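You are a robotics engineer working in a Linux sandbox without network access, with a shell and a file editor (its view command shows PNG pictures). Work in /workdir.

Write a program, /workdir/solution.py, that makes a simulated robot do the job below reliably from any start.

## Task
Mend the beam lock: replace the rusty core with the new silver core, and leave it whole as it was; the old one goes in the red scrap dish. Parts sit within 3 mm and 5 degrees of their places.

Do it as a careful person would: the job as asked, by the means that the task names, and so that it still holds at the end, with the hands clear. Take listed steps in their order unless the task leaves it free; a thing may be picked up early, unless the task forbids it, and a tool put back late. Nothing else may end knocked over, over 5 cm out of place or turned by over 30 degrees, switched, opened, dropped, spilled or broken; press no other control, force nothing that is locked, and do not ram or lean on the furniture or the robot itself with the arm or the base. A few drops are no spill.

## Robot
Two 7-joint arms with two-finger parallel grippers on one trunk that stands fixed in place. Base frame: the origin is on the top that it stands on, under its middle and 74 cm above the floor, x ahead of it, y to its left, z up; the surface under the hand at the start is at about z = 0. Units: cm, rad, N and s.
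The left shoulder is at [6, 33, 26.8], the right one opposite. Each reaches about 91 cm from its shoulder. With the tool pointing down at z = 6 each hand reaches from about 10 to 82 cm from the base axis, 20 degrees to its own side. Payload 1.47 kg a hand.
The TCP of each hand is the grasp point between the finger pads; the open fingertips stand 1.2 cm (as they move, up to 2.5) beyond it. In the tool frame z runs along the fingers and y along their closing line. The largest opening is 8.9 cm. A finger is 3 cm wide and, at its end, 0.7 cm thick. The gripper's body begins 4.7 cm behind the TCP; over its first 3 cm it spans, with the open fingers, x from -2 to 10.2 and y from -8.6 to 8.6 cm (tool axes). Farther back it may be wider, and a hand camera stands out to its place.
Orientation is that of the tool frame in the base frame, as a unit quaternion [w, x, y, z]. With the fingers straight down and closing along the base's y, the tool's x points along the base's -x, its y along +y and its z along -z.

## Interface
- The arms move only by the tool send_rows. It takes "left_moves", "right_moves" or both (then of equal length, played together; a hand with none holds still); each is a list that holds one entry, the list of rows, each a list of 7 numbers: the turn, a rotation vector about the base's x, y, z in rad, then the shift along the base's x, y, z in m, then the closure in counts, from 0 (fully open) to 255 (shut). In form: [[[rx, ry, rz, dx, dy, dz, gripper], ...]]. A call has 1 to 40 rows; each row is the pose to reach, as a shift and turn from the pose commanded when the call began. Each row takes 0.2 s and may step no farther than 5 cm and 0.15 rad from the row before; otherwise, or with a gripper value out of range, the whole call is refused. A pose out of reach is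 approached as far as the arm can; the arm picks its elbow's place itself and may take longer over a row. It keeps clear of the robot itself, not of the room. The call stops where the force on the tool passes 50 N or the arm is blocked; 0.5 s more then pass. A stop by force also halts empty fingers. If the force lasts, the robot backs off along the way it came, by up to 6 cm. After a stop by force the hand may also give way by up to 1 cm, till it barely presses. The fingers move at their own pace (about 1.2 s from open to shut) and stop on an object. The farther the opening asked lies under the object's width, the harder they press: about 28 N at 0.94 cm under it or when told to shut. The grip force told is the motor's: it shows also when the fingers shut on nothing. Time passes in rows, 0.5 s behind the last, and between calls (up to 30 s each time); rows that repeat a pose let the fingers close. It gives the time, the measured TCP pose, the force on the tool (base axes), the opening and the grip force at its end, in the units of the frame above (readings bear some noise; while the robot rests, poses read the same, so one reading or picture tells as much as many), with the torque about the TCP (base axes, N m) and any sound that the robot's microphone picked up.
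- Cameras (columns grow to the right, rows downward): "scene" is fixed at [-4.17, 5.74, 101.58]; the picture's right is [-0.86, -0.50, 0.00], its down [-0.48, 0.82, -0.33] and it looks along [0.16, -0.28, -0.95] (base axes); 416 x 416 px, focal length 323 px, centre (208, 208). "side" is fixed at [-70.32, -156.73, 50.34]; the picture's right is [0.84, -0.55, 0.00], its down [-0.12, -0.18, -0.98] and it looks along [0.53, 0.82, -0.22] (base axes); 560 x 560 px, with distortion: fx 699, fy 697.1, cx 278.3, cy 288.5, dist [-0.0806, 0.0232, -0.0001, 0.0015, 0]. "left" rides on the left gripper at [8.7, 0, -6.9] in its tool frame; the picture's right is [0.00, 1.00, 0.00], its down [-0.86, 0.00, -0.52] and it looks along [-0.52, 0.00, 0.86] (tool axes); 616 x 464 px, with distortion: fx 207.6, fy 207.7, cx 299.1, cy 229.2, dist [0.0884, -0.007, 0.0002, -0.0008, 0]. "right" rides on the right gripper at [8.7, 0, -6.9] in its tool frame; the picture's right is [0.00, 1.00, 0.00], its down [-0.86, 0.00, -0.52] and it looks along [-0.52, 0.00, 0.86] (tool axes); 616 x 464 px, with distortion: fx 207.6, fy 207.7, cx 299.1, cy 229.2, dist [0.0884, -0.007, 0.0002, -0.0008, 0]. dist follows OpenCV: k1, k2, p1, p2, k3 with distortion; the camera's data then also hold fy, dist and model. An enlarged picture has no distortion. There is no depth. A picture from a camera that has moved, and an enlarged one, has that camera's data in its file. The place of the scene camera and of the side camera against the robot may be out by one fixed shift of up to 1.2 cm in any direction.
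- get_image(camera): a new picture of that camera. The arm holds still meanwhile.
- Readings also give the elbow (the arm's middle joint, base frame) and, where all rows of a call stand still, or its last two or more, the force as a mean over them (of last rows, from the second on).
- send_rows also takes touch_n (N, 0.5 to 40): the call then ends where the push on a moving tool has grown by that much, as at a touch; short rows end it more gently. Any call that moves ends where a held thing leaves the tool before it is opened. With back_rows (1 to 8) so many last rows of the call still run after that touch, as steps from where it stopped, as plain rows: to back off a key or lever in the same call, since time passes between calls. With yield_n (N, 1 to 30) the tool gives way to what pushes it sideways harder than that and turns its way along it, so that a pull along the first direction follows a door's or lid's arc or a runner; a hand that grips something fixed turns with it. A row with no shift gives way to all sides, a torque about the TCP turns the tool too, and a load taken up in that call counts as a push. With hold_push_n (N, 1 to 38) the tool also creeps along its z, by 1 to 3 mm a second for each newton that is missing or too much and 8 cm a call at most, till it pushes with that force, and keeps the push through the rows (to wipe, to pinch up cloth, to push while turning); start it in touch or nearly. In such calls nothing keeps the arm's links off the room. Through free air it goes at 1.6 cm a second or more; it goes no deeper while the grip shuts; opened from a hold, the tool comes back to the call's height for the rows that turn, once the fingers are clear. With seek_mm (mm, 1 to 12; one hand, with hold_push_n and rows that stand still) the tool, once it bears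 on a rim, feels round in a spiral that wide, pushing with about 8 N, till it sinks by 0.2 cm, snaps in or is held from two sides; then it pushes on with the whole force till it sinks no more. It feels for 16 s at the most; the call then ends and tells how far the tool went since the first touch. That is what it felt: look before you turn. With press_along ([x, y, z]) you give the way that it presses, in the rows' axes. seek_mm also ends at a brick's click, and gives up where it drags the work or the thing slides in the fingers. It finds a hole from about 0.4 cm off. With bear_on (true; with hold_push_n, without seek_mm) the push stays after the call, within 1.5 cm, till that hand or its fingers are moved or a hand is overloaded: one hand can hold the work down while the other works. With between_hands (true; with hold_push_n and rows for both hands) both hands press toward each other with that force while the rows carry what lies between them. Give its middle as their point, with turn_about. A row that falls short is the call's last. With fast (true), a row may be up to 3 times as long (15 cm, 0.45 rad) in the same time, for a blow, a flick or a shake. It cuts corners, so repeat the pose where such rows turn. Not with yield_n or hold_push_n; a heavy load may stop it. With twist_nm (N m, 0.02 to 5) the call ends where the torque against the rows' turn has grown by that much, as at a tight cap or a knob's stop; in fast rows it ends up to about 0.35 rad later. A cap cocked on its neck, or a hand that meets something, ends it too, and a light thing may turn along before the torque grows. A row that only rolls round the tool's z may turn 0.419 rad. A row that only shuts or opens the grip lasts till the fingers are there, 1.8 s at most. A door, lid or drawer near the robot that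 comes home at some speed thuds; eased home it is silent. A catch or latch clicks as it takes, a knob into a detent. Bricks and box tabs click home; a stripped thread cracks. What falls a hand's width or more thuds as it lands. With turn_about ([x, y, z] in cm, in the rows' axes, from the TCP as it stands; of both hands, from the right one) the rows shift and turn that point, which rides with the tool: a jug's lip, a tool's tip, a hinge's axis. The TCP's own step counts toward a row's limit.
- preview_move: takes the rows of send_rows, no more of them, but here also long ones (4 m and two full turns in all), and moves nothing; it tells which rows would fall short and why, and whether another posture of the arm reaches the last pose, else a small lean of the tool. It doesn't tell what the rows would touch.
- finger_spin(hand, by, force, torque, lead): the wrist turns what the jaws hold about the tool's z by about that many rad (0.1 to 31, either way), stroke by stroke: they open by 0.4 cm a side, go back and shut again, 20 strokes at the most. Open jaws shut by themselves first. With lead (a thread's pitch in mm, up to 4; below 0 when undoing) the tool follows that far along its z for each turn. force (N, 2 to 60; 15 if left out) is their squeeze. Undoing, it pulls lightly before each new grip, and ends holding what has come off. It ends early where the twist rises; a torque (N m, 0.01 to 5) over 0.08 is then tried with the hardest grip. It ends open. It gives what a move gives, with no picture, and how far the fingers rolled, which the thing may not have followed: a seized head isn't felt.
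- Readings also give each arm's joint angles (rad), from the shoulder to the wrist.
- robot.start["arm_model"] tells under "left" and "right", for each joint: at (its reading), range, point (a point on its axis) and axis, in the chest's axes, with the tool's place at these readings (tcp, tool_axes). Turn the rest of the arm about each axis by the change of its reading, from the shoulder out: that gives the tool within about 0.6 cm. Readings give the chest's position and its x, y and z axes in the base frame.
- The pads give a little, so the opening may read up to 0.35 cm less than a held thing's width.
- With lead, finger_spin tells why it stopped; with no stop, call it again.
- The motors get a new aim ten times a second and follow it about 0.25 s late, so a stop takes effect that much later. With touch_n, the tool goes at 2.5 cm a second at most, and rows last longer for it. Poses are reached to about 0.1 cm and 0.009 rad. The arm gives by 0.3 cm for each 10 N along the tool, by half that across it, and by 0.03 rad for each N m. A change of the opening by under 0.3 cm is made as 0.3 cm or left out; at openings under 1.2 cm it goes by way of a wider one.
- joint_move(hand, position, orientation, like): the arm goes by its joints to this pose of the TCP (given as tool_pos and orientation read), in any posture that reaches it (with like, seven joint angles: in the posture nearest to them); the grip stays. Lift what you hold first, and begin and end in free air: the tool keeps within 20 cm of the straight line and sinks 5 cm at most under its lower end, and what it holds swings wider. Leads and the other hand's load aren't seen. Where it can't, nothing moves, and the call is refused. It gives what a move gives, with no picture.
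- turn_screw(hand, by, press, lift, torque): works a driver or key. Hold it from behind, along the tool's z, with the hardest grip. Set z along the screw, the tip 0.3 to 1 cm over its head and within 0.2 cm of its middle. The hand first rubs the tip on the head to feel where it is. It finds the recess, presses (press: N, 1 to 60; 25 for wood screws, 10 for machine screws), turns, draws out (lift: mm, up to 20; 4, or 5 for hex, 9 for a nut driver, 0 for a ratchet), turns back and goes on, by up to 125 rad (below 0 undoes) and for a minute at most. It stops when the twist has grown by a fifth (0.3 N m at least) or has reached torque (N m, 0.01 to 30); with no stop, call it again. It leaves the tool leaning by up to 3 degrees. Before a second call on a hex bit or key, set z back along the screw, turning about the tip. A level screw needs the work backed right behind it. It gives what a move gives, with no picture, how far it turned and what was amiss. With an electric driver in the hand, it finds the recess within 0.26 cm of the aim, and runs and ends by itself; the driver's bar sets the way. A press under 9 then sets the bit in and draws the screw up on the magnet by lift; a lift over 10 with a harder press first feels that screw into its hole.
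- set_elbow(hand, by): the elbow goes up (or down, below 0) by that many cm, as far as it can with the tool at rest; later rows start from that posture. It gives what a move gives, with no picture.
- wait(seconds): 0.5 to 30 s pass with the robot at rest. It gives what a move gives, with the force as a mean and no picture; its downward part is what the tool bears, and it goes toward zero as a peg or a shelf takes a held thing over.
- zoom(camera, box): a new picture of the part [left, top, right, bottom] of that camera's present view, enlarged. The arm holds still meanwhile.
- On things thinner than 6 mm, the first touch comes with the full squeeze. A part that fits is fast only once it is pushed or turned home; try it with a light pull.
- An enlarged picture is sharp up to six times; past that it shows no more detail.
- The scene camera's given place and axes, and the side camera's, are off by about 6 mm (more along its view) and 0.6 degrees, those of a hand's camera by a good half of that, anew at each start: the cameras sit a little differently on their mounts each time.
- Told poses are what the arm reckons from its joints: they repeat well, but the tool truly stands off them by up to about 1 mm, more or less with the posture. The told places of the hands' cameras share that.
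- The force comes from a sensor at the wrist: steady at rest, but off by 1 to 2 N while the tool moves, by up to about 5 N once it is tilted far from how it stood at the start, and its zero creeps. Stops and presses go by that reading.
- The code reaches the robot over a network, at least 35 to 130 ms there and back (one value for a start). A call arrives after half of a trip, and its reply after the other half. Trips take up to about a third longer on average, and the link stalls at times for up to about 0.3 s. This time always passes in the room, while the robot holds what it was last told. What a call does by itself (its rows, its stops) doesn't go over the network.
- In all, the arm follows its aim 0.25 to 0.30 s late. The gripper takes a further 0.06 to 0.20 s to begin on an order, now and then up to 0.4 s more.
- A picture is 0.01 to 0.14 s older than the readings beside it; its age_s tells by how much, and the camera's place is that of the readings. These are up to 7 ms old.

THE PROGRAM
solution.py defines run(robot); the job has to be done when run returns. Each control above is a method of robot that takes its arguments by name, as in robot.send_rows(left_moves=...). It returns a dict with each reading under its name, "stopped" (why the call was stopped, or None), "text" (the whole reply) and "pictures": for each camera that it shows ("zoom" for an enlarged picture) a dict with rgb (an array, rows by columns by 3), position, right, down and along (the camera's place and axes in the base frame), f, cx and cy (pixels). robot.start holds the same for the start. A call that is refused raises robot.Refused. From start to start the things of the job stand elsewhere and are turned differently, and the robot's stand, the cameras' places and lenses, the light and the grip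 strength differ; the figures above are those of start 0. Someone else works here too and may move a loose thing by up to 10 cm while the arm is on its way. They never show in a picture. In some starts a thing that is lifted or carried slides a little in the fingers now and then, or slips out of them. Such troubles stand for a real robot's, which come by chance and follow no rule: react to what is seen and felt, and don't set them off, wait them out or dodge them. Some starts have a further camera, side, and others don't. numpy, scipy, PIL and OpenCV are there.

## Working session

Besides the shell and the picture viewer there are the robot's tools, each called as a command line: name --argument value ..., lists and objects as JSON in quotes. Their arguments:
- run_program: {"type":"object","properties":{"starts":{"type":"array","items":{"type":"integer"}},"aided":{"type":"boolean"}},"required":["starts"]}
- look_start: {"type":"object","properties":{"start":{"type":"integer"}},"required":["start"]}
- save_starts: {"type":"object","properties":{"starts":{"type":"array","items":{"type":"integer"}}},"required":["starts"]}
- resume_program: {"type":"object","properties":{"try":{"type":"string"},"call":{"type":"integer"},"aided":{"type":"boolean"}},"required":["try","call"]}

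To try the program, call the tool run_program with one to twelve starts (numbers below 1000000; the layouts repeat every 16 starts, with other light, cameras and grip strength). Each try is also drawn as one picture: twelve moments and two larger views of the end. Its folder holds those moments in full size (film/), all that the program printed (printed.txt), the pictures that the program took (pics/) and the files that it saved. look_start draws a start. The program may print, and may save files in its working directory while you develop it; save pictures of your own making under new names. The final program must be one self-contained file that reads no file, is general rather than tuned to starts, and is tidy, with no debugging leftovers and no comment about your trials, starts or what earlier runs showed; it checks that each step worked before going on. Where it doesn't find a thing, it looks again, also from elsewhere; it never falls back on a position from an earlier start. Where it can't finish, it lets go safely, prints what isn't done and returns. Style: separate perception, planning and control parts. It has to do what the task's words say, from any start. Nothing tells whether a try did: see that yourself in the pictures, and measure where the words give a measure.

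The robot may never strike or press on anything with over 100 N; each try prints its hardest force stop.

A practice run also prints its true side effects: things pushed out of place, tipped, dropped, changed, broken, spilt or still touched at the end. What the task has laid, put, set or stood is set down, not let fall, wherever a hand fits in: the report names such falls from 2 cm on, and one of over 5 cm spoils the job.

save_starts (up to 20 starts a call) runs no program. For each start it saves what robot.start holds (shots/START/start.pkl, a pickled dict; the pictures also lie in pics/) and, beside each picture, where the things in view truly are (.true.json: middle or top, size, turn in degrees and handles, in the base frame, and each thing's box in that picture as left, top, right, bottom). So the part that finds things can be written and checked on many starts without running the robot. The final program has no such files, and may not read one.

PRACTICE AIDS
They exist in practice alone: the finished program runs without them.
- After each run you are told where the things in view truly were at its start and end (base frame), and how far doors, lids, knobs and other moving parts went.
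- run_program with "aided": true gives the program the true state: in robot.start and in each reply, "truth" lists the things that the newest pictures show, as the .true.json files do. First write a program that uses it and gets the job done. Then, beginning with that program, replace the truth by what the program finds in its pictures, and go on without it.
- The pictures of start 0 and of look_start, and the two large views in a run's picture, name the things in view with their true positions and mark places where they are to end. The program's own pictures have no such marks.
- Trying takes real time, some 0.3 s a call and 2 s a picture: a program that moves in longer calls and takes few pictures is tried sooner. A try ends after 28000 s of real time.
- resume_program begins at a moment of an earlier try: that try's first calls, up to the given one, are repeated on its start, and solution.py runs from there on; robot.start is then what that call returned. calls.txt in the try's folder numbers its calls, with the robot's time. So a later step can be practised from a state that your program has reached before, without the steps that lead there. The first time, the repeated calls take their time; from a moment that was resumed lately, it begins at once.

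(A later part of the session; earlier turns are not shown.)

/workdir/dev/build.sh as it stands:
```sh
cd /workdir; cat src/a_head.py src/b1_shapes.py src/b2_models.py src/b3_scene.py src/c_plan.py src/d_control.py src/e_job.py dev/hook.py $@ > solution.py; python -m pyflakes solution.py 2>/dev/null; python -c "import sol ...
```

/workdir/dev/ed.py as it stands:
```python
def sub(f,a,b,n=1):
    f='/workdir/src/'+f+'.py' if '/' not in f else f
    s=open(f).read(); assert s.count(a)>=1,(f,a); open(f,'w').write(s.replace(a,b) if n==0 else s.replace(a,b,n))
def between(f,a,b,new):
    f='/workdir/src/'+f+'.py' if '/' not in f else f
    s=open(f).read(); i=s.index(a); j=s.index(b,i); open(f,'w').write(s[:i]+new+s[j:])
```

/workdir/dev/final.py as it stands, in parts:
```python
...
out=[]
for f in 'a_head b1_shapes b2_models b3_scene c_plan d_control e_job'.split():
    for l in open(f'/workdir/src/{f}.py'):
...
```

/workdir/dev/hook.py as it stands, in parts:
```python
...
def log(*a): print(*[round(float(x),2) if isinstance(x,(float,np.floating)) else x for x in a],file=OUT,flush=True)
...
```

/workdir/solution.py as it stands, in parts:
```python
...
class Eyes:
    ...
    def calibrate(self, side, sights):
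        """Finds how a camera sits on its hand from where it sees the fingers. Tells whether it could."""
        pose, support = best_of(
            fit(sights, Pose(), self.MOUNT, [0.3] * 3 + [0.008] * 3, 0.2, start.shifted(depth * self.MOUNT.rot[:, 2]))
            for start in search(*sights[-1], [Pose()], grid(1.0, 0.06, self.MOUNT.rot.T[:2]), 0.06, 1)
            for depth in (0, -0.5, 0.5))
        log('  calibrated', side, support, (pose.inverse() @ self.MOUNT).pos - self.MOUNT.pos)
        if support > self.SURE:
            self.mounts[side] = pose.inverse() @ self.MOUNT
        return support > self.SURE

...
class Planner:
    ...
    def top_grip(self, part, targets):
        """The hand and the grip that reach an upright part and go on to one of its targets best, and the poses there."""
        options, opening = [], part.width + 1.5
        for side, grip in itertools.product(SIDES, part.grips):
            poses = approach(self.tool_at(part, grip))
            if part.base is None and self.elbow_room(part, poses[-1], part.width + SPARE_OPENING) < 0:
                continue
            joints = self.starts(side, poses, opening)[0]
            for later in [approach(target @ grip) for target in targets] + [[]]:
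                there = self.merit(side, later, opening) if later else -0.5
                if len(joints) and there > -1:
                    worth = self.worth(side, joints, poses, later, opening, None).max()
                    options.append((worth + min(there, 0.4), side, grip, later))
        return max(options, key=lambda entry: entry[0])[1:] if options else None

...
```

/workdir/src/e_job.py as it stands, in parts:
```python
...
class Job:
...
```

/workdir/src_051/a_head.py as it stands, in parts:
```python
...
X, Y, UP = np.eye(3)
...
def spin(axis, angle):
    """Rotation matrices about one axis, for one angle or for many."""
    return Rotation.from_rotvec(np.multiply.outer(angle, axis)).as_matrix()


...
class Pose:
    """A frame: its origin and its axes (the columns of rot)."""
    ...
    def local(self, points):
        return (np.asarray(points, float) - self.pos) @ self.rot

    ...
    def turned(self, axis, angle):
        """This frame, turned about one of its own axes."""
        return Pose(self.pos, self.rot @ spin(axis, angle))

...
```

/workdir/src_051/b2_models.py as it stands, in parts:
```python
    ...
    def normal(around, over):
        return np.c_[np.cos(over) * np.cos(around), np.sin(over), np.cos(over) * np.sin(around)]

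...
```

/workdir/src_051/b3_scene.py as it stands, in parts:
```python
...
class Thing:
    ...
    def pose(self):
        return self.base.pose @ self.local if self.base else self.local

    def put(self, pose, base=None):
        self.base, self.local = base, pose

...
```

```bash
cd /workdir/dev; cat > exp_mv.py <<'E'

# emulates moved fixtures by shifting the beliefs, and a wrongly measured turn of the core
_steps=Job.steps
def steps(s):
    st=_steps(s); sc=s.scene; rng=np.random.default_rng(int(abs(s.hands['left'].pose.pos[0])*100))
    def shift(t):
        a=rng.random()*7; t.put(Pose(t.pose.pos+(5+4*rng.random())*np.array([0.5*np.cos(a),np.sin(a),0]),spin(UP,rng.normal(0,0.15))@t.pose.rot)); log('MOVED',t.name)
    def before(k,t):
        name,f=st[k]; done=[]
        def g():
            if not done: done.append(1); shift(t)
            return f()
        st[k]=(name,g)
    before(1,sc.lock); before(2,sc.stand); before(4,sc.dish); before(6,sc.lock); before(8,sc.stand)
    return st
Job.steps=steps
_enter=Job.enter; ONCE=[]
def enter(s,hand,seat,depth):
    if hand.part.round and not ONCE:
        ONCE.append(1); hand.part.local=hand.part.local.turned(UP,0.15); log('MISTURNED')
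    return _enter(s,hand,seat,depth)
Job.enter=enter
E
cd ..; sh dev/build.sh dev/exp_mv.py
```

```text
(no output)
```

run_program --starts '[34,37,38]' --aided true

```text
start 34: the program ran to its end; ended at 888 s after 663 calls; force stops 0; side effects: none; picture: runs/056_start34/film.png
truly, at the start (base frame, cm): carrier beam middle [21.2, -21.9, 4.2], turned -89.0 degrees; new silver core middle [20.0, 16.1, 0.8], turned 22.0 degrees; retaining plate middle [21.2, -21.9, 8.1], turned -89.0 degrees; ring pin middle [24.0, -21.8, 8.5], turned -89.0 degrees; blue key middle [21.2, -21.9, 8.8], turned -89.0 degrees; rusty core middle [21.2, -21.9, 6.9], turned -89.0 degrees; scrap dish top [18.3, -55.3, 0.4], turned -96.0 degrees; beam lock leaflet middle [44.5, -24.3, 13.3], turned -94.0 degrees; red scrap dish middle [18.3, -55.3, 1.5], turned -96.0 degrees
truly, at the end (base frame, cm): carrier beam middle [21.2, -21.8, 4.2], turned -89.0 degrees; new silver core middle [21.2, -21.8, 6.9], turned 91.0 degrees; retaining plate middle [21.2, -21.8, 8.1], turned -89.0 degrees; ring pin middle [24.0, -21.8, 8.5], turned -89.0 degrees; blue key middle [21.2, -21.8, 8.8], turned -89.0 degrees; rusty core middle [18.4, -55.3, 2.0], turned 174.0 degrees; scrap dish top [18.3, -55.3, 0.4], turned -96.0 degrees; beam lock leaflet middle [44.5, -24.3, 13.3], turned -94.0 degrees
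truly, parts that move: brown carton back bottom flap turns from 90 (shut) to 0 (open) degrees: 0 at the start, 0 to 0 on the way, 0 at the end; brown carton right bottom flap turns from 90 (shut) to 0 (open) degrees: -0 at the start, -0 to -0 on the way, -0 at the end; brown carton left bottom flap turns from 90 (shut) to 0 (open) degrees: 0 at the start, 0 to 0 on the way, 0 at the end; brown carton front bottom flap turns from 90 (shut) to 0 (open) degrees: 0 at the start, 0 to 0 on the way, 0 at the end
The new core is in the lock, the lock is whole again, and the rusty core is in the scrap dish.
  TROUBLE the beam lock is not where it was
  TROUBLE the stand is not where it was
  TROUBLE the scrap dish is not where it was
  TROUBLE the beam lock is not where it was
  TROUBLE the stand is not where it was
 cpu 98

start 37: the program ran to its end; ended at 972 s after 696 calls; force stops 0; side effects: none; picture: runs/056_start37/film.png
truly, at the start (base frame, cm): carrier beam middle [20.7, 15.1, 4.2], turned -97.0 degrees; new silver core middle [24.1, 49.7, 0.8], turned 11.0 degrees; retaining plate middle [20.7, 15.1, 8.1], turned -97.0 degrees; ring pin middle [23.5, 14.7, 8.5], turned -97.0 degrees; blue key middle [20.7, 15.1, 8.8], turned -97.0 degrees; rusty core middle [20.7, 15.1, 6.9], turned -97.0 degrees; scrap dish top [21.5, -17.4, 0.4], turned -59.0 degrees; beam lock leaflet middle [44.9, 20.6, 13.3], turned -91.0 degrees; red scrap dish middle [21.5, -17.4, 1.5], turned -59.0 degrees; core stand middle [17.6, 49.3, 1.2], turned -95.0 degrees
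truly, at the end (base frame, cm): carrier beam middle [20.7, 15.1, 4.2], turned -97.0 degrees; new silver core middle [20.7, 15.1, 6.9], turned -97.0 degrees; retaining plate middle [20.7, 15.1, 8.1], turned -97.0 degrees; ring pin middle [23.5, 14.7, 8.5], turned -97.0 degrees; blue key middle [20.7, 15.1, 8.8], turned -97.0 degrees; rusty core middle [21.5, -17.4, 2.0], turned -156.0 degrees; scrap dish top [21.5, -17.4, 0.4], turned -59.0 degrees; beam lock leaflet middle [44.9, 20.6, 13.3], turned -91.0 degrees; green t-shirt middle [31.3, -44.7, 4.1], its own corners (two of the hem, then the upper outer ends) [[44.4, -44.8, 0.3], [29.7, -47.1, 0.2], [41.0, -34.2, 0.1], [39.8, -51.4, 0.1]], the middle of its top edge [18.3, -42.1, 0.8], 13% lying open
The new core is in the lock, the lock is whole again, and the rusty core is in the scrap dish.
  TROUBLE the beam lock is not where it was
  TROUBLE the stand is not where it was
  TROUBLE the scrap dish is not where it was
  TROUBLE the beam lock is not where it was
  TROUBLE the stand is not where it was
 cpu 119

start 38: the program ran to its end; ended at 939 s after 636 calls; force stops 0; side effects: none; picture: runs/056_start38/film.png
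truly, at the start (base frame, cm): carrier beam middle [14.5, -4.4, 4.2], turned -96.0 degrees; new silver core middle [28.3, 28.3, 0.8], turned -41.0 degrees; retaining plate middle [14.5, -4.4, 8.1], turned -96.0 degrees; ring pin middle [17.3, -4.7, 8.5], turned -96.0 degrees; blue key middle [14.5, -4.4, 8.8], turned -96.0 degrees; scrap dish top [18.4, -35.0, 0.4], turned -100.0 degrees; beam lock leaflet middle [42.6, -7.1, 13.3], turned -93.0 degrees; red scrap dish middle [18.4, -35.0, 1.5], turned -100.0 degrees; green t-shirt middle [31.3, -64.7, 4.1], its own corners (two of the hem, then the upper outer ends) [[44.4, -64.8, 0.3], [29.7, -67.1, 0.2], [40.9, -54.2, 0.1], [39.8, -71.4, 0.1]], the middle of its top edge [18.2, -62.1, 0.8], 13% lying open
truly, at the end (base frame, cm): carrier beam middle [14.5, -4.4, 4.2], turned -96.0 degrees; new silver core middle [28.3, 28.3, 0.8], turned -41.0 degrees; retaining plate middle [26.0, -6.4, 0.4], turned -51.0 degrees; ring pin middle [24.0, 24.0, 3.2], turned 81.0 degrees; blue key middle [18.7, 24.6, 3.5], turned 81.0 degrees; rusty core middle [26.0, 3.7, 1.6], turned -51.0 degrees; scrap dish top [18.4, -35.0, 0.4], turned -100.0 degrees; beam lock leaflet middle [42.6, -7.1, 13.3], turned -93.0 degrees
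Stopped because the left arm can't take the rusty core to its place. Not done: put the rusty core in the scrap dish; fit the new core; fit the plate; fit the ring pin; fit the key; take the hands away.
  TROUBLE the left camera doesn't make out its fingers
  TROUBLE the beam lock is not where it was
  TROUBLE the stand is not where it was
  TROUBLE the left arm can't take the rusty core to its place
  TROUBLE the left arm can't take the rusty core to its place
  TROUBLE the left arm can't take the rusty core to its place
  TROUBLE the left arm can't take the rusty core to its place
  TROUBLE the left arm can't take the rusty core to its place
  TROUBLE the left arm can't take the rusty core to its place
  TROUBLE the left arm can't take the rusty core to its place
  TROUBLE the left arm can' cpu 110
```

```bash
cd /workdir; grep -v "discover\|letters" runs/056_start38/log.txt | cut -c1-190 | head -14; grep -v "discover\|letters" runs/056_start38/log.txt | sed -n '/put the rusty/,$p' | cut -c1-150 | head -60; grep -A8 MISTURNED runs/056_start3[47]/log.txt | cut -c1-150
```

```text
find the lock, the stand, the dish and the new core
   by joints right None [-1.08 -0.55  0.78  1.96  0.38  1.59  2.77] [ 0.73 -0.65  0.07  2.2   0.04  1.59 -2.35] 0.84
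  calibrated right 0.93 [ 0.3  -0.06 -0.26]
  calibrated left 0.17 [ 0.77  0.08 -0.75]
  calibrated left 0.21 [ 0.73  0.16 -0.6 ]
  TROUBLE the left camera doesn't make out its fingers
   by joints left None [ 2.31  0.38 -2.35  1.75  0.04  1.55 -2.96] [ 0.86 -0.59 -0.08  2.17 -0.05  1.57 -2.35] 0.84
  calibrated left 0.89 [-0.12 -0.13  0.48]
   [14] resolve l new core 0.57 err [-0.07  0.02 -0.09] yaw -178.9 tilt 80.5/81
   [15] resolve l new core 0.57 err [-0.07  0.02 -0.09] yaw -178.9 tilt 80.5/81
   by joints right None [ 2.31  0.38 -2.34  1.75  0.04  1.55 -2.85] [ 0.66 -0.74 -0.24  2.2  -0.05  1.88 -2.65] 0.84
take the key out
MOVED beam lock
   by joints left None [ 2.3   0.38 -2.34  1.75  0.04  1.55 -2.43] [ 2.12  0.73 -1.29  1.74 -2.4  -1.26 -1.3 ] 0.84
put the rusty core in the scrap dish
MOVED scrap dish
   [44] locate l beam lock 0.75 err [-0.02 -0.  ] yaw -0.2 tilt 0.0/0
   closing [-0.01 -0.03 -0.02] None
   width 1.49
  pulled rusty core left [-0.1 -0.7 -0.9] pop
  bare 0.0 45
   STOP 288 send_rows stopped in row 21 (left hand): the force on the tool changed by as much as was asked; the commanded pose now lies on the row's l
  set down rusty core [-0.01 -0.04 -0.02]
  TROUBLE the left arm can't take the rusty core to its place
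   [48] locate l rusty core 0.77 err [-0.05  0.04  0.07] yaw -27.9 tilt 0.5/0
   closing [0.   0.02 0.03] None
   width 1.49
  pulled rusty core left [ 0.1  0.  -0.3] 
  bare 0.0 49
   STOP 312 send_rows stopped in row 21 (left hand): the force on the tool changed by as much as was asked; the commanded pose now lies on the row's l
  set down rusty core [ 0.   -0.03  0.08]
  TROUBLE the left arm can't take the rusty core to its place
   [53] locate l rusty core 0.81 err [-0.09  0.02  0.07] yaw 169.1 tilt 0.6/0
   closing [-0.02  0.02  0.02] None
   width 1.49
  pulled rusty core left [-0.3 -0.2 -0.6] 
  bare 0.0 54
   STOP 338 send_rows stopped in row 21 (left hand): the force on the tool changed by as much as was asked; the commanded pose now lies on the row's l
  set down rusty core [-0.04  0.09  0.05]
  TROUBLE the left arm can't take the rusty core to its place
   [58] locate l rusty core 0.8 err [-0.13  0.06  0.06] yaw -171.1 tilt 0.6/0
   closing [-0.01 -0.02 -0.03] None
   width 1.49
  pulled rusty core left [ 0.  -0.1 -0.3] 
  bare 0.0 59
   STOP 361 send_rows stopped in row 20 (left hand): the force on the tool changed by as much as was asked; the commanded pose now lies on the row's l
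  set down rusty core [ 0.05 -0.06  0.06]
  TROUBLE the left arm can't take the rusty core to its place
   [63] locate l rusty core 0.73 err [0.03 0.08 0.07] yaw -115.4 tilt 0.2/0
   closing [ 0.01  0.   -0.02] None
   width 1.49
  pulled rusty core left [ 0.1  0.2 -0.6] 
  bare 0.0 64
   STOP 386 send_rows stopped in row 21 (left hand): the force on the tool changed by as much as was asked; the commanded pose now lies on the row's l
  set down rusty core [ 0.   -0.01  0.04]
  TROUBLE the left arm can't take the rusty core to its place
   [68] locate l rusty core 0.76 err [-0.05 -0.05  0.11] yaw 73.8 tilt 0.3/0
   closing [ 0.03  0.01 -0.02] None
   width 1.49
  pulled rusty core left [-0.1  0.2 -1. ] 
  bare 0.0 69
   STOP 410 send_rows stopped in row 20 (left hand): the force on the tool changed by as much as was asked; the commanded pose now lies on the row's l
  set down rusty core [-0.03  0.02  0.12]
  TROUBLE the left arm can't take the rusty core to its place
   [72] locate l rusty core 0.79 err [-0.16  0.03  0.08] yaw 129.1 tilt 0.6/0
   closing [-0.01 -0.03 -0.06] None
   width 1.49
  pulled rusty core left [ 0.3  0.4 -0.4] 
  bare 0.0 73
   STOP 432 send_rows stopped in row 21 (left hand): the force on the tool changed by as much as was asked; the commanded pose now lies on the row's l
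  set down rusty core [0.03 0.01 0.05]
  TROUBLE the left arm can't take the rusty core to its place
   [77] locate l rusty core 0.76 err [-0.05 -0.04  0.09] yaw 24.0 tilt 0.5/0
   closing [ 0.02 -0.   -0.03] None
runs/056_start34/log.txt:MISTURNED
runs/056_start34/log.txt-   STOP 380 send_rows stopped in row 30 (right hand): the force on the tool changed by as much as was asked; the commanded po
runs/056_start34/log.txt-   touch [0.4 0.5 0.9] 1.13
runs/056_start34/log.txt-   press [-0.4 -0.5  6.6] 1.12 
runs/056_start34/log.txt-  insert new core 14 [0. 0.] 0 0.33 
runs/056_start34/log.txt-   press [-0.5 -2.3 18.9] 0.94 
runs/056_start34/log.txt-   STOP 393 send_rows stopped in row 8 (right hand): the torque grew by the amount asked; the commanded pose is now the measu
runs/056_start34/log.txt-   twisted [ 0.   -0.    0.12] [ 0.02 -0.02  0.01]
runs/056_start34/log.txt-   press [-3.1  0.5 12.5] 0.65 snap
--
runs/056_start37/log.txt:MISTURNED
runs/056_start37/log.txt-   STOP 421 send_rows stopped in row 30 (right hand): the force on the tool changed by as much as was asked; the commanded po
runs/056_start37/log.txt-   touch [ 0.3 -0.3  0.8] 1.15
runs/056_start37/log.txt-   press [ 0.  -0.1  5.7] 1.14 
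runs/056_start37/log.txt-  insert new core 14 [0. 0.] 0 0.35 
runs/056_start37/log.txt-   press [-1.5 -1.7 18.9] 1.01 
runs/056_start37/log.txt-   STOP 438 send_rows stopped in row 9 (right hand): the torque grew by the amount asked; the commanded pose is now the measu
runs/056_start37/log.txt-   twisted [ 0.01 -0.01  0.11] [-0.04 -0.02 -0.01]
runs/056_start37/log.txt-   press [-1.6 -1.7 12.7] 0.71 snap
```

```bash
cd /workdir/dev; python - <<'E'
from ed import *
sub('c_plan','''                    options.append((worth + min(there, 0.4), side, grip, later))
''','''                    failures = sum(one == side for one, _ in self.dead_ends)
                    options.append((worth + min(there, 0.4) - 0.1 * failures, side, grip, later))
''')
sub('b3_scene','self.MOUNT.rot.T[:2]), 0.06, 1)','self.MOUNT.rot.T[:2]), 0.06, 3)')
E
cat final.py; python final.py; cd ..; wc -l solution.py; awk 'length>120 {print FILENAME": "FNR": "length}' solution.py | wc -l;  awk 'length>120 {print FNR": "$0}' solution.py
```

```text
import re,subprocess
out=[]
for f in 'a_head b1_shapes b2_models b3_scene c_plan d_control e_job'.split():
    for l in open(f'/workdir/src/{f}.py'):
        if re.match(r'^\s*((if|for) .*: )?(log|note)\(',l) or l.rstrip().endswith('# dev'): continue
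        out.append(l)
s=''.join(out)
assert not re.search(r'(?<![.\w])(log|note)\(',s)
open('/workdir/solution.py','w').write(s)
subprocess.run('cd /workdir; python -m pyflakes solution.py; python -c "import solution"; wc solution.py; awk "length>125" solution.py | wc -l',shell=True)
  2395  15258 126497 solution.py
11
2395 solution.py
31
269:         """Which pixels differ, by more than shading, from an earlier view that shows some points from the same place."""
301:         points, across = view.edges(shape.at(guess.shifted(some.mean(0))), 150, 2 * shrink, np.ptp(shifts, axis=0).max() > 5)
364:     return ([(a + s * half, b + s * half, s * Y, normal) for a, b, normal in zip(contour, contour[1:], normals) for s in (-1, 1)]
401:     rims=[circle(0.86, 0.0), circle(0.22, 0.0, y=2.8), circle(0.4, 0.0, -0.8, -3), circle(0.4, 0.0, 0.8, -3)]).at(Pose(rot=DOWN))
590:             [box([0, 0, 3.3], [19.8, 5.5, 1.3]), box([0, 0, 2.5], [19.8, 4.8, 1.5]), box([0, 0, 2.48], [19.8, 3.7, 2.48]),
650:         return part.on_table(pose) and all(np.linalg.norm((other.middle - pose(part.spot))[:2]) > 3.2 for other in self.standing(part)
661:                     over = np.all(np.abs(top.local(on_top)[:, :2]) < half[:2], axis=1) & (roofs or frame.pos[2] < half[2] + 0.5)
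764:         """The plate's outline is the same from both sides: its pose, turned over if its word isn't where it should be."""
819:             ways = [(rest, None) for rest in thing.rests] + [(thing.rests[0], spin(axis, angle)) for angle, axis in leans]
826:                 close = next((close for close in closer if np.linalg.norm(close.project(spot) - close.size / 2) < 90), None)
849:         turns = [Pose(guess(middle), spin(UP, yaw) @ spin(X, about_x) @ spin(Y, about_y) @ guess.rot) @ Pose(middle).inverse()
888:                         cv2.drawContours(differs, [cv2.convexHull(view.project(some).astype(np.int32))], 0, 0, thickness)
928:         doubts = [0.3, 0.04, 0.012, *part.play] if sure_of_height else [0.012, 0.04, 0.4, *np.multiply(part.play, [1, 0.15, 1])]
1095:         cosine = ((reach ** 2).sum(1) - upper @ upper - fore @ fore) / (2 * np.linalg.norm(upper) * np.linalg.norm(fore))
1159:         self.fixed = [box([0, 0, 45], [2.2, 2.2, 45], Pose([0, 0, 10], spin(Y, -0.245))), box([-2.5, 0, 8.5], [10.2, 3, 2.8])]
1234:                 merit[alive] = np.min([merit[alive], self.clearance(side, there, opening, other) / 5, (freedom - 1.5) / 7,
1257:         order = np.argsort(np.abs(joints) @ [0, 0.1, 0, 0, 0.1, 0, 0] + 0.04 * np.linalg.norm(joints - near, axis=1) - worth)
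1296:         low, high = arm.tcp(ends).min(0) - leash * np.array([0.5, 1.5, 1]), arm.tcp(ends).max(0) + leash * np.array([1, 1.5, 1])
1381:         """The best of some plans with the arm that serves it best. A hard reach lowers the rank, as does a poor sight."""
1382:         plans, best = [replace(plan, rank=plan.rank - 0.5 * self.blindness(plan.poses[0], part.middle)) for plan in plans], Plan()
1404:         """The hand and the grip that reach an upright part and go on to one of its targets best, and the poses there."""
1433:                 ways = [(along, lean, 2.0, Hold.BODY) for along in np.arange(lengths.min() - 0.2, lengths.max() + 0.7, 0.5)
1450:                 risk = 0.9 * abs(lean) + 0.2 * higher + (0.3 + 0.3 * abs(along - middle)) * askew + 0.04 * abs(along - middle)
1501:                 if working.min() + across < points[:, 1].max() - 0.2 and working.max() + across > points[:, 1].min() + 0.2:
1515:             gain = np.subtract(*(np.clip(self.openness(ring + by, part), -0.4, 0.4).mean() - 0.1 * self.cramp(middle + by)
1528:                     options.append(Plan(crowding(room) + gain + min(in_the_way, 0) - risks[k] - 0.7 * self.missed(tool) - 0.6,
1540:         leans = [upright.turned(axis, angle).rot for axis, angle in ((Y, 1.0), (Y, 0.5), (Y, -0.5), (X, 0.7), (X, -0.7))]
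2149:         """Gets a part into a hand; where it can't be taken as it is needed, lays it elsewhere first. Gives that hand."""
2199:         moved = Pose(part.middle, spin(UP, rotvec(part.pose.rot @ before.rot.T)[2])) @ Pose(-before([0, 0, part.length / 2]))
2249:         if not (taker.move(tool, 0.3, touch_n=6) and taker.grasp(part, Hold.HEAD, part.width - 0.15, part.width + 0.15)):
2331:             if not self.rig.snapped or np.linalg.norm(off.pos) > 0.4 or np.any(np.abs(rotvec(off.rot)) > [0.1, 0.1, 0.07]):
python3.13: No module named pyflakes
```

```bash
cd /workdir; cat src/b1_shapes.py
```

```text
# =============================================================================
# Perception: shapes and their edges in a picture
# =============================================================================

def circle(radius, z, x=0.0, y=0.0):
    angles = np.arange(24) * np.pi / 12
    return np.c_[x + radius * np.cos(angles), y + radius * np.sin(angles), np.full(24, z)]


def oblong(half_x, half_y, corner, z, x=0.0, y=0.0):
    """A level rectangle with rounded corners."""
    quarter, step = np.divmod(np.arange(20), 5)
    angles = (quarter + step / 4) * np.pi / 2
    signs = np.array([[1, 1], [-1, 1], [-1, -1], [1, -1]])[quarter]
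    flat = signs * [half_x - corner, half_y - corner] + corner * np.c_[np.cos(angles), np.sin(angles)]
    return np.c_[flat + [x, y], np.full(20, z)]


def prism(top, bottom):
    """The solid under a level contour, down to a height."""
    return np.vstack([top, top * [1, 1, 0] + bottom * UP])


def cuboid(xs, ys, zs):
    return np.array(list(itertools.product(xs, ys, zs)), float)


@dataclass
class Shape:
    """Points along the edges of convex solids and along marks on them, and the solids' faces."""
    points: np.ndarray
    tangents: np.ndarray
    normals: np.ndarray     # of the two faces that meet at each point
    sharp: np.ndarray       # whether the edge shows also where it is no outline
    hulls: list

    @staticmethod
    def of(solids=(), rims=(), lines=(), spacing=0.1):
        """Solids are given by their corners, rims as level contours, lines as (from, to, one facing or two)."""
        edges, hulls = [(a, b, facings[0], facings[-1]) for a, b, *facings in lines], []
        for rim in rims:
            edges += [(a, b, UP, UP) for a, b in zip(rim, np.roll(rim, 1, 0))]
        for corners in solids:
            hull = ConvexHull(corners)
            hulls.append(np.unique(hull.equations.round(5), axis=0))
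            for face, k in itertools.product(range(len(hull.simplices)), range(3)):
                one, two = hull.equations[face, :3], hull.equations[hull.neighbors[face, k], :3]
                if face < hull.neighbors[face, k] and one @ two < 0.9999:
                    edges.append((*corners[np.delete(hull.simplices[face], k)], one, two))
        a, b, one, two = np.array(edges, float).swapaxes(0, 1)
        lengths = np.linalg.norm(b - a, axis=1)
        along = np.arange(spacing / 2, lengths.sum(), spacing)
        edge = np.searchsorted(np.cumsum(lengths), along)
        tangents = unit(b[edge] - a[edge])
        cosine = (one * two).sum(1)[edge]
        return Shape(b[edge] - tangents * (np.cumsum(lengths)[edge] - along)[:, None], tangents,
                     np.stack([one, two], 1)[edge], (cosine < 0.8) | (cosine > 0.9999), hulls)

    def at(self, pose):
        hulls = [np.c_[faces[:, :3] @ pose.rot.T, faces[:, 3] - faces[:, :3] @ (pose.pos @ pose.rot)]
                 for faces in self.hulls]
        return Shape(pose(self.points), self.tangents @ pose.rot.T, self.normals @ pose.rot.T, self.sharp, hulls)

    def __add__(self, other):
        return Shape(np.vstack([self.points, other.points]), np.vstack([self.tangents, other.tangents]),
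                     np.vstack([self.normals, other.normals]), np.r_[self.sharp, other.sharp],
                     self.hulls + other.hulls)


def hidden(points, eye, hulls):
    """Which points lie in or behind some convex solids, seen from an eye."""
    covered = np.zeros(len(points), bool)
    for faces in hulls:
        inside = -(points @ faces[:, :3].T + faces[:, 3] + 0.02)
        outward = (eye - points) @ faces[:, :3].T + 1e-9
        enters = np.where(outward < 0, inside / outward, 0).max(1, initial=0)
        covered |= enters < np.where(outward > 0, inside / outward, 1).min(1, initial=1)
    return covered


def heading(across, count):
    """Which of so many directions, over half a turn, each edge is square to."""
    return np.round(np.arctan2(across[:, 1], across[:, 0]) * count / np.pi).astype(int) % count


def balanced(evidence, across):
    """The mean evidence for some edges; the direction that is borne out worst counts for half."""
    weights = (across @ np.array([[1, 0.707, 0, -0.707], [0, 0.707, 1, 0.707]])) ** 8 + 1e-3
    return (evidence.mean(-1) + (evidence @ (weights / weights.sum(0)).astype(np.float32)).min(-1)) / 2


class View:
    """A picture without distortion, its camera's pose, and the solids that may block its sight."""

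    EDGE = 0.015    # a step in the log of the brightness, per pixel, that makes a clear edge

    def __init__(self, picture, camera, blockers=(), tint=None):
        self.rgb, self.camera, self.blockers = picture["rgb"], camera, list(blockers)
        self.focal, self.centre = picture["f"], np.array([picture["cx"], picture["cy"]])
        self.size = np.array(self.rgb.shape[1::-1])
        self.levels = np.log(cv2.GaussianBlur(self.rgb.astype(np.float32), (0, 0), 0.9) + 18)
        if tint:
            self.levels = np.dstack([tint(*np.moveaxis(self.levels, 2, 0))] * 3)

    def project(self, points):
        seen = self.camera.local(points)
        return seen[..., :2] / np.maximum(seen[..., 2:], 0.1) * self.focal + self.centre

    def scale(self, point):
        """Pixels to the cm at a point."""
        return self.focal / max(self.camera.local(point)[2], 1)

    def shows(self, points, blockers=None):
        pixels = self.project(points)
        inside = np.all((pixels > 3) & (pixels < self.size - 4), axis=1)
        inside[inside] = ~hidden(points[inside], self.camera.pos, self.blockers if blockers is None else blockers)
        return inside

    def around(self, layer, points, radius):
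        """The mean of a layer of the picture within about a radius of each point."""
        column, row = np.clip(self.project(points).round().astype(int), 0, self.size - 1).T
        width = 1 + int(2 * radius * self.scale(points.mean(0)))
        return cv2.blur(layer.astype(np.float32), (width, width))[row, column]

    def edges(self, shape, most, cell=2, sliding=False):
        """Points of a shape's edges that the picture should show, and their directions in the picture.

        Of the points that run the same way through a cell of pixels, one is kept."""
        facing = (shape.normals * (self.camera.pos - shape.points)[:, None]).sum(2) > 0
        keep = np.flatnonzero((facing[:, 0] != facing[:, 1]) | (shape.sharp & facing[:, 0]))
        keep = keep[::1 + len(keep) // (4 * most)]
        if sliding:
            keep = keep[~hidden(shape.points[keep], self.camera.pos, shape.hulls)]
        else:
            keep = keep[self.shows(shape.points[keep], shape.hulls + self.blockers)]
        points = shape.points[keep]
        pixels = self.project(points)
        across = unit((self.project(points + 1e-3 * shape.tangents[keep]) - pixels)[:, ::-1] * [1, -1] + 1e-12)
        keep = np.sort(np.unique(np.round(pixels / cell) @ [4, 1e5] + heading(across, 4), return_index=True)[1])
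        keep = keep[np.linspace(0, len(keep) - 1, min(most, len(keep))).astype(int)]
        return points[keep], across[keep]

    def clearness(self):
        """For eight directions: how clear an edge runs through each pixel."""
        dx, dy = (cv2.Sobel(self.levels, cv2.CV_32F, 1 - k, k, scale=1 / 8) for k in (0, 1))
        slopes = np.array([np.sqrt(((dx * np.cos(angle) + dy * np.sin(angle)) ** 2).mean(2))
                           for angle in np.arange(8, dtype=np.float32) * np.pi / 8])
        square = np.maximum(slopes - 1.5 * np.roll(slopes, 4, 0), 0) ** 2
        return square / (square + self.EDGE ** 2)

    def edge_maps(self, shrink):
        """For eight directions: how clear an edge lies near each pixel of the shrunk picture."""
        maps = []
        for clear in self.clearness:
            clear = cv2.dilate(clear, np.ones((1 + 2 * round(shrink / 2),) * 2))
            clear = cv2.resize(clear, None, fx=1 / shrink, fy=1 / shrink, interpolation=cv2.INTER_AREA)
            maps.append(np.pad((clear + cv2.dilate(clear, np.ones((3, 3)))) / 2, 1, constant_values=0.25))
        return np.array(maps)

    def nearest_edges(self, pixels, across, reach):
        """Looks square to each expected edge. Gives the offset of the likeliest one and its clearness."""
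        offsets = np.arange(-np.ceil(2 * reach) - 2, np.ceil(2 * reach) + 3)
        samples = (pixels[:, None, None] + offsets[:, None, None] * across[:, None, None]
                   + np.arange(-2, 3)[:, None] * (across[:, ::-1] * [1, -1])[:, None, None])
        samples = samples.reshape(len(pixels), -1, 2).astype(np.float32)
        profile = cv2.remap(self.levels, samples, None, cv2.INTER_LINEAR, borderMode=cv2.BORDER_REPLICATE)
        profile = profile.reshape(len(pixels), len(offsets), 5, 3).mean(2)
        slope = np.linalg.norm(profile[:, 2:] - profile[:, :-2], axis=2) / (2 * 3 ** 0.5)
        before, middle, after = slope[:, :-2], slope[:, 1:-1], slope[:, 2:]
        peaks = offsets[2:-2] + 0.5 * (before - after) / np.minimum(before - 2 * middle + after, -1e-9)
        clear = np.where((middle >= before) & (middle > after), middle ** 2 / (middle ** 2 + self.EDGE ** 2), 0)
        best = (clear * np.exp(-0.5 * (peaks / reach) ** 2)).argmax(1)
        rows = np.arange(len(pixels))
        return np.clip(peaks[rows, best], offsets[0], offsets[-1]), clear[rows, best]

    def differences(self, earlier, points):
        """Which pixels differ, by more than shading, from an earlier view that shows some points from the same place."""
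        warp = cv2.findHomography(earlier.project(points), self.project(points))[0]
        size, slack = tuple(self.size), np.ones((5, 5))
        old = cv2.warpPerspective(earlier.levels, warp, size, borderMode=cv2.BORDER_REPLICATE)
        shading = cv2.medianBlur(cv2.resize(self.levels - old, None, fx=0.05, fy=0.05, interpolation=cv2.INTER_AREA), 5)
        new = self.levels - cv2.resize(shading, size)
        return np.maximum(new - cv2.dilate(old, slack), cv2.erode(old, slack) - new).max(2) > 0.1

    def support(self, shape):
        """The share of a shape's edges that the picture bears out."""
        points, across = self.edges(shape, 600)
        if len(points) < 8:
            return 0.0
        miss, clear = self.nearest_edges(self.project(points), across, 1.5)
        return balanced(clear * np.exp(-0.5 * (miss / 1.5) ** 2), across)


def nudged(pose, pivot, change):
    """A pose after a shift and a turn, both given in a pivot's frame."""
    return pivot @ Pose(change[:3], Rotation.from_rotvec(change[3:]).as_matrix()) @ pivot.inverse() @ pose


def search(view, shape, guesses, shifts, step, count):
    """Slides some guesses of a shape's pose by many shifts. Gives the best few poses that differ."""
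    middle = guesses[0](shape.points.mean(0)) + shifts.mean(0)
    shrink = max(1.05, 0.5 * step * view.scale(middle))
    maps = view.edge_maps(shrink)
    _, height, width = maps.shape
    # Shifts are taken in patches, within which the shape shows the same edges.
    patch = np.round((shifts - shifts.mean(0)) / (0.3 * np.linalg.norm(middle - view.camera.pos))) @ [1, 1e2, 1e4]
    found = []
    for guess, some in itertools.product(guesses, [shifts[patch == k] for k in np.unique(patch)]):
        points, across = view.edges(shape.at(guess.shifted(some.mean(0))), 150, 2 * shrink, np.ptp(shifts, axis=0).max() > 5)
        if len(points) < 12:
            continue
        x, y, z = (view.camera.local(points - some.mean(0)).T[:, None].astype(np.float32)
                   + (some @ view.camera.rot).T[:, :, None].astype(np.float32))
        zoom, (left, top) = np.float32(view.focal / shrink) / np.maximum(z, 0.1), (view.centre + 0.5) / shrink + 1
        column = np.clip(x * zoom + np.float32(left), 0, width - 1).astype(np.int32)
        row = np.clip(y * zoom + np.float32(top), 0, height - 1).astype(np.int32)
        scores = balanced(maps.ravel()[(heading(across, 8) * height + row) * width + column], across)
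        found.append((scores.max(), guess.shifted(some[scores.argmax()])))
    best, probes = [], shape.points[::1 + len(shape.points) // 200]
    for score, pose in sorted(found, key=lambda entry: -entry[0]):
        if len(best) < count and all(cdist(pose(probes), old(probes)).min(1).max() > 3 * step for old in best):
            best.append(pose)
            pose.score = score  # dev
    return best


def fit(sights, guess, pivot, doubts, reach, start=None):
    """Moves a pose until the edges of its shapes meet those in their views, given as (view, shape).

    Doubts tell how far the guess may be off along and about the pivot's axes; reach is how far the
    start may be off, in cm. Gives the pose and its support."""
    doubts = np.array(doubts, float)
    off = pivot.inverse() @ (start or guess) @ guess.inverse() @ pivot
    change = np.r_[off.pos, rotvec(off.rot)]
    for share in (1, 0.7, 0.5, 0.35, 0.25, 0.15, 0.1, 0):
        pose, rows, misses, weights = nudged(guess, pivot, change), [], [], []
        for view, shape in sights:
            points, across = view.edges(shape.at(pose), 400)
            if len(points) < 8:
                continue
            pixels = view.project(points)
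            width = max(share * reach * view.scale(points.mean(0)), 1.3)
            miss, clear = view.nearest_edges(pixels, across, width)
            moved = [view.project(nudged(guess, pivot, change + 1e-4 * axis)(pose.local(points))) for axis in np.eye(6)]
            rows.append(((np.array(moved) - pixels) * across).sum(2).T * doubts / 1e-4 / (0.5 * width))
            misses.append(miss / (0.5 * width))
            weights.append(clear * min(1, 50 / len(points)))
        if not rows:
            return guess, 0.0
        rows, misses, weights, stride = np.vstack(rows), np.concatenate(misses), np.concatenate(weights), np.zeros(6)
        for _ in range(4):
            trusted = rows.T * weights / (1 + (misses - rows @ stride) ** 2 / 2)
            stride = np.linalg.solve(trusted @ rows + np.eye(6), trusted @ misses - change / (doubts + 1e-9))
        change = change + stride * doubts
    pose = nudged(guess, pivot, change)
    return pose, np.mean([view.support(shape.at(pose)) for view, shape in sights])


def grid(reach, step, axes=(X, Y)):
    """Shifts along two axes, out to a reach."""
    line = step * np.arange(-np.ceil(reach / step), np.ceil(reach / step) + 1)
    return np.array(list(itertools.product(line, line))) @ np.array(axes)
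```

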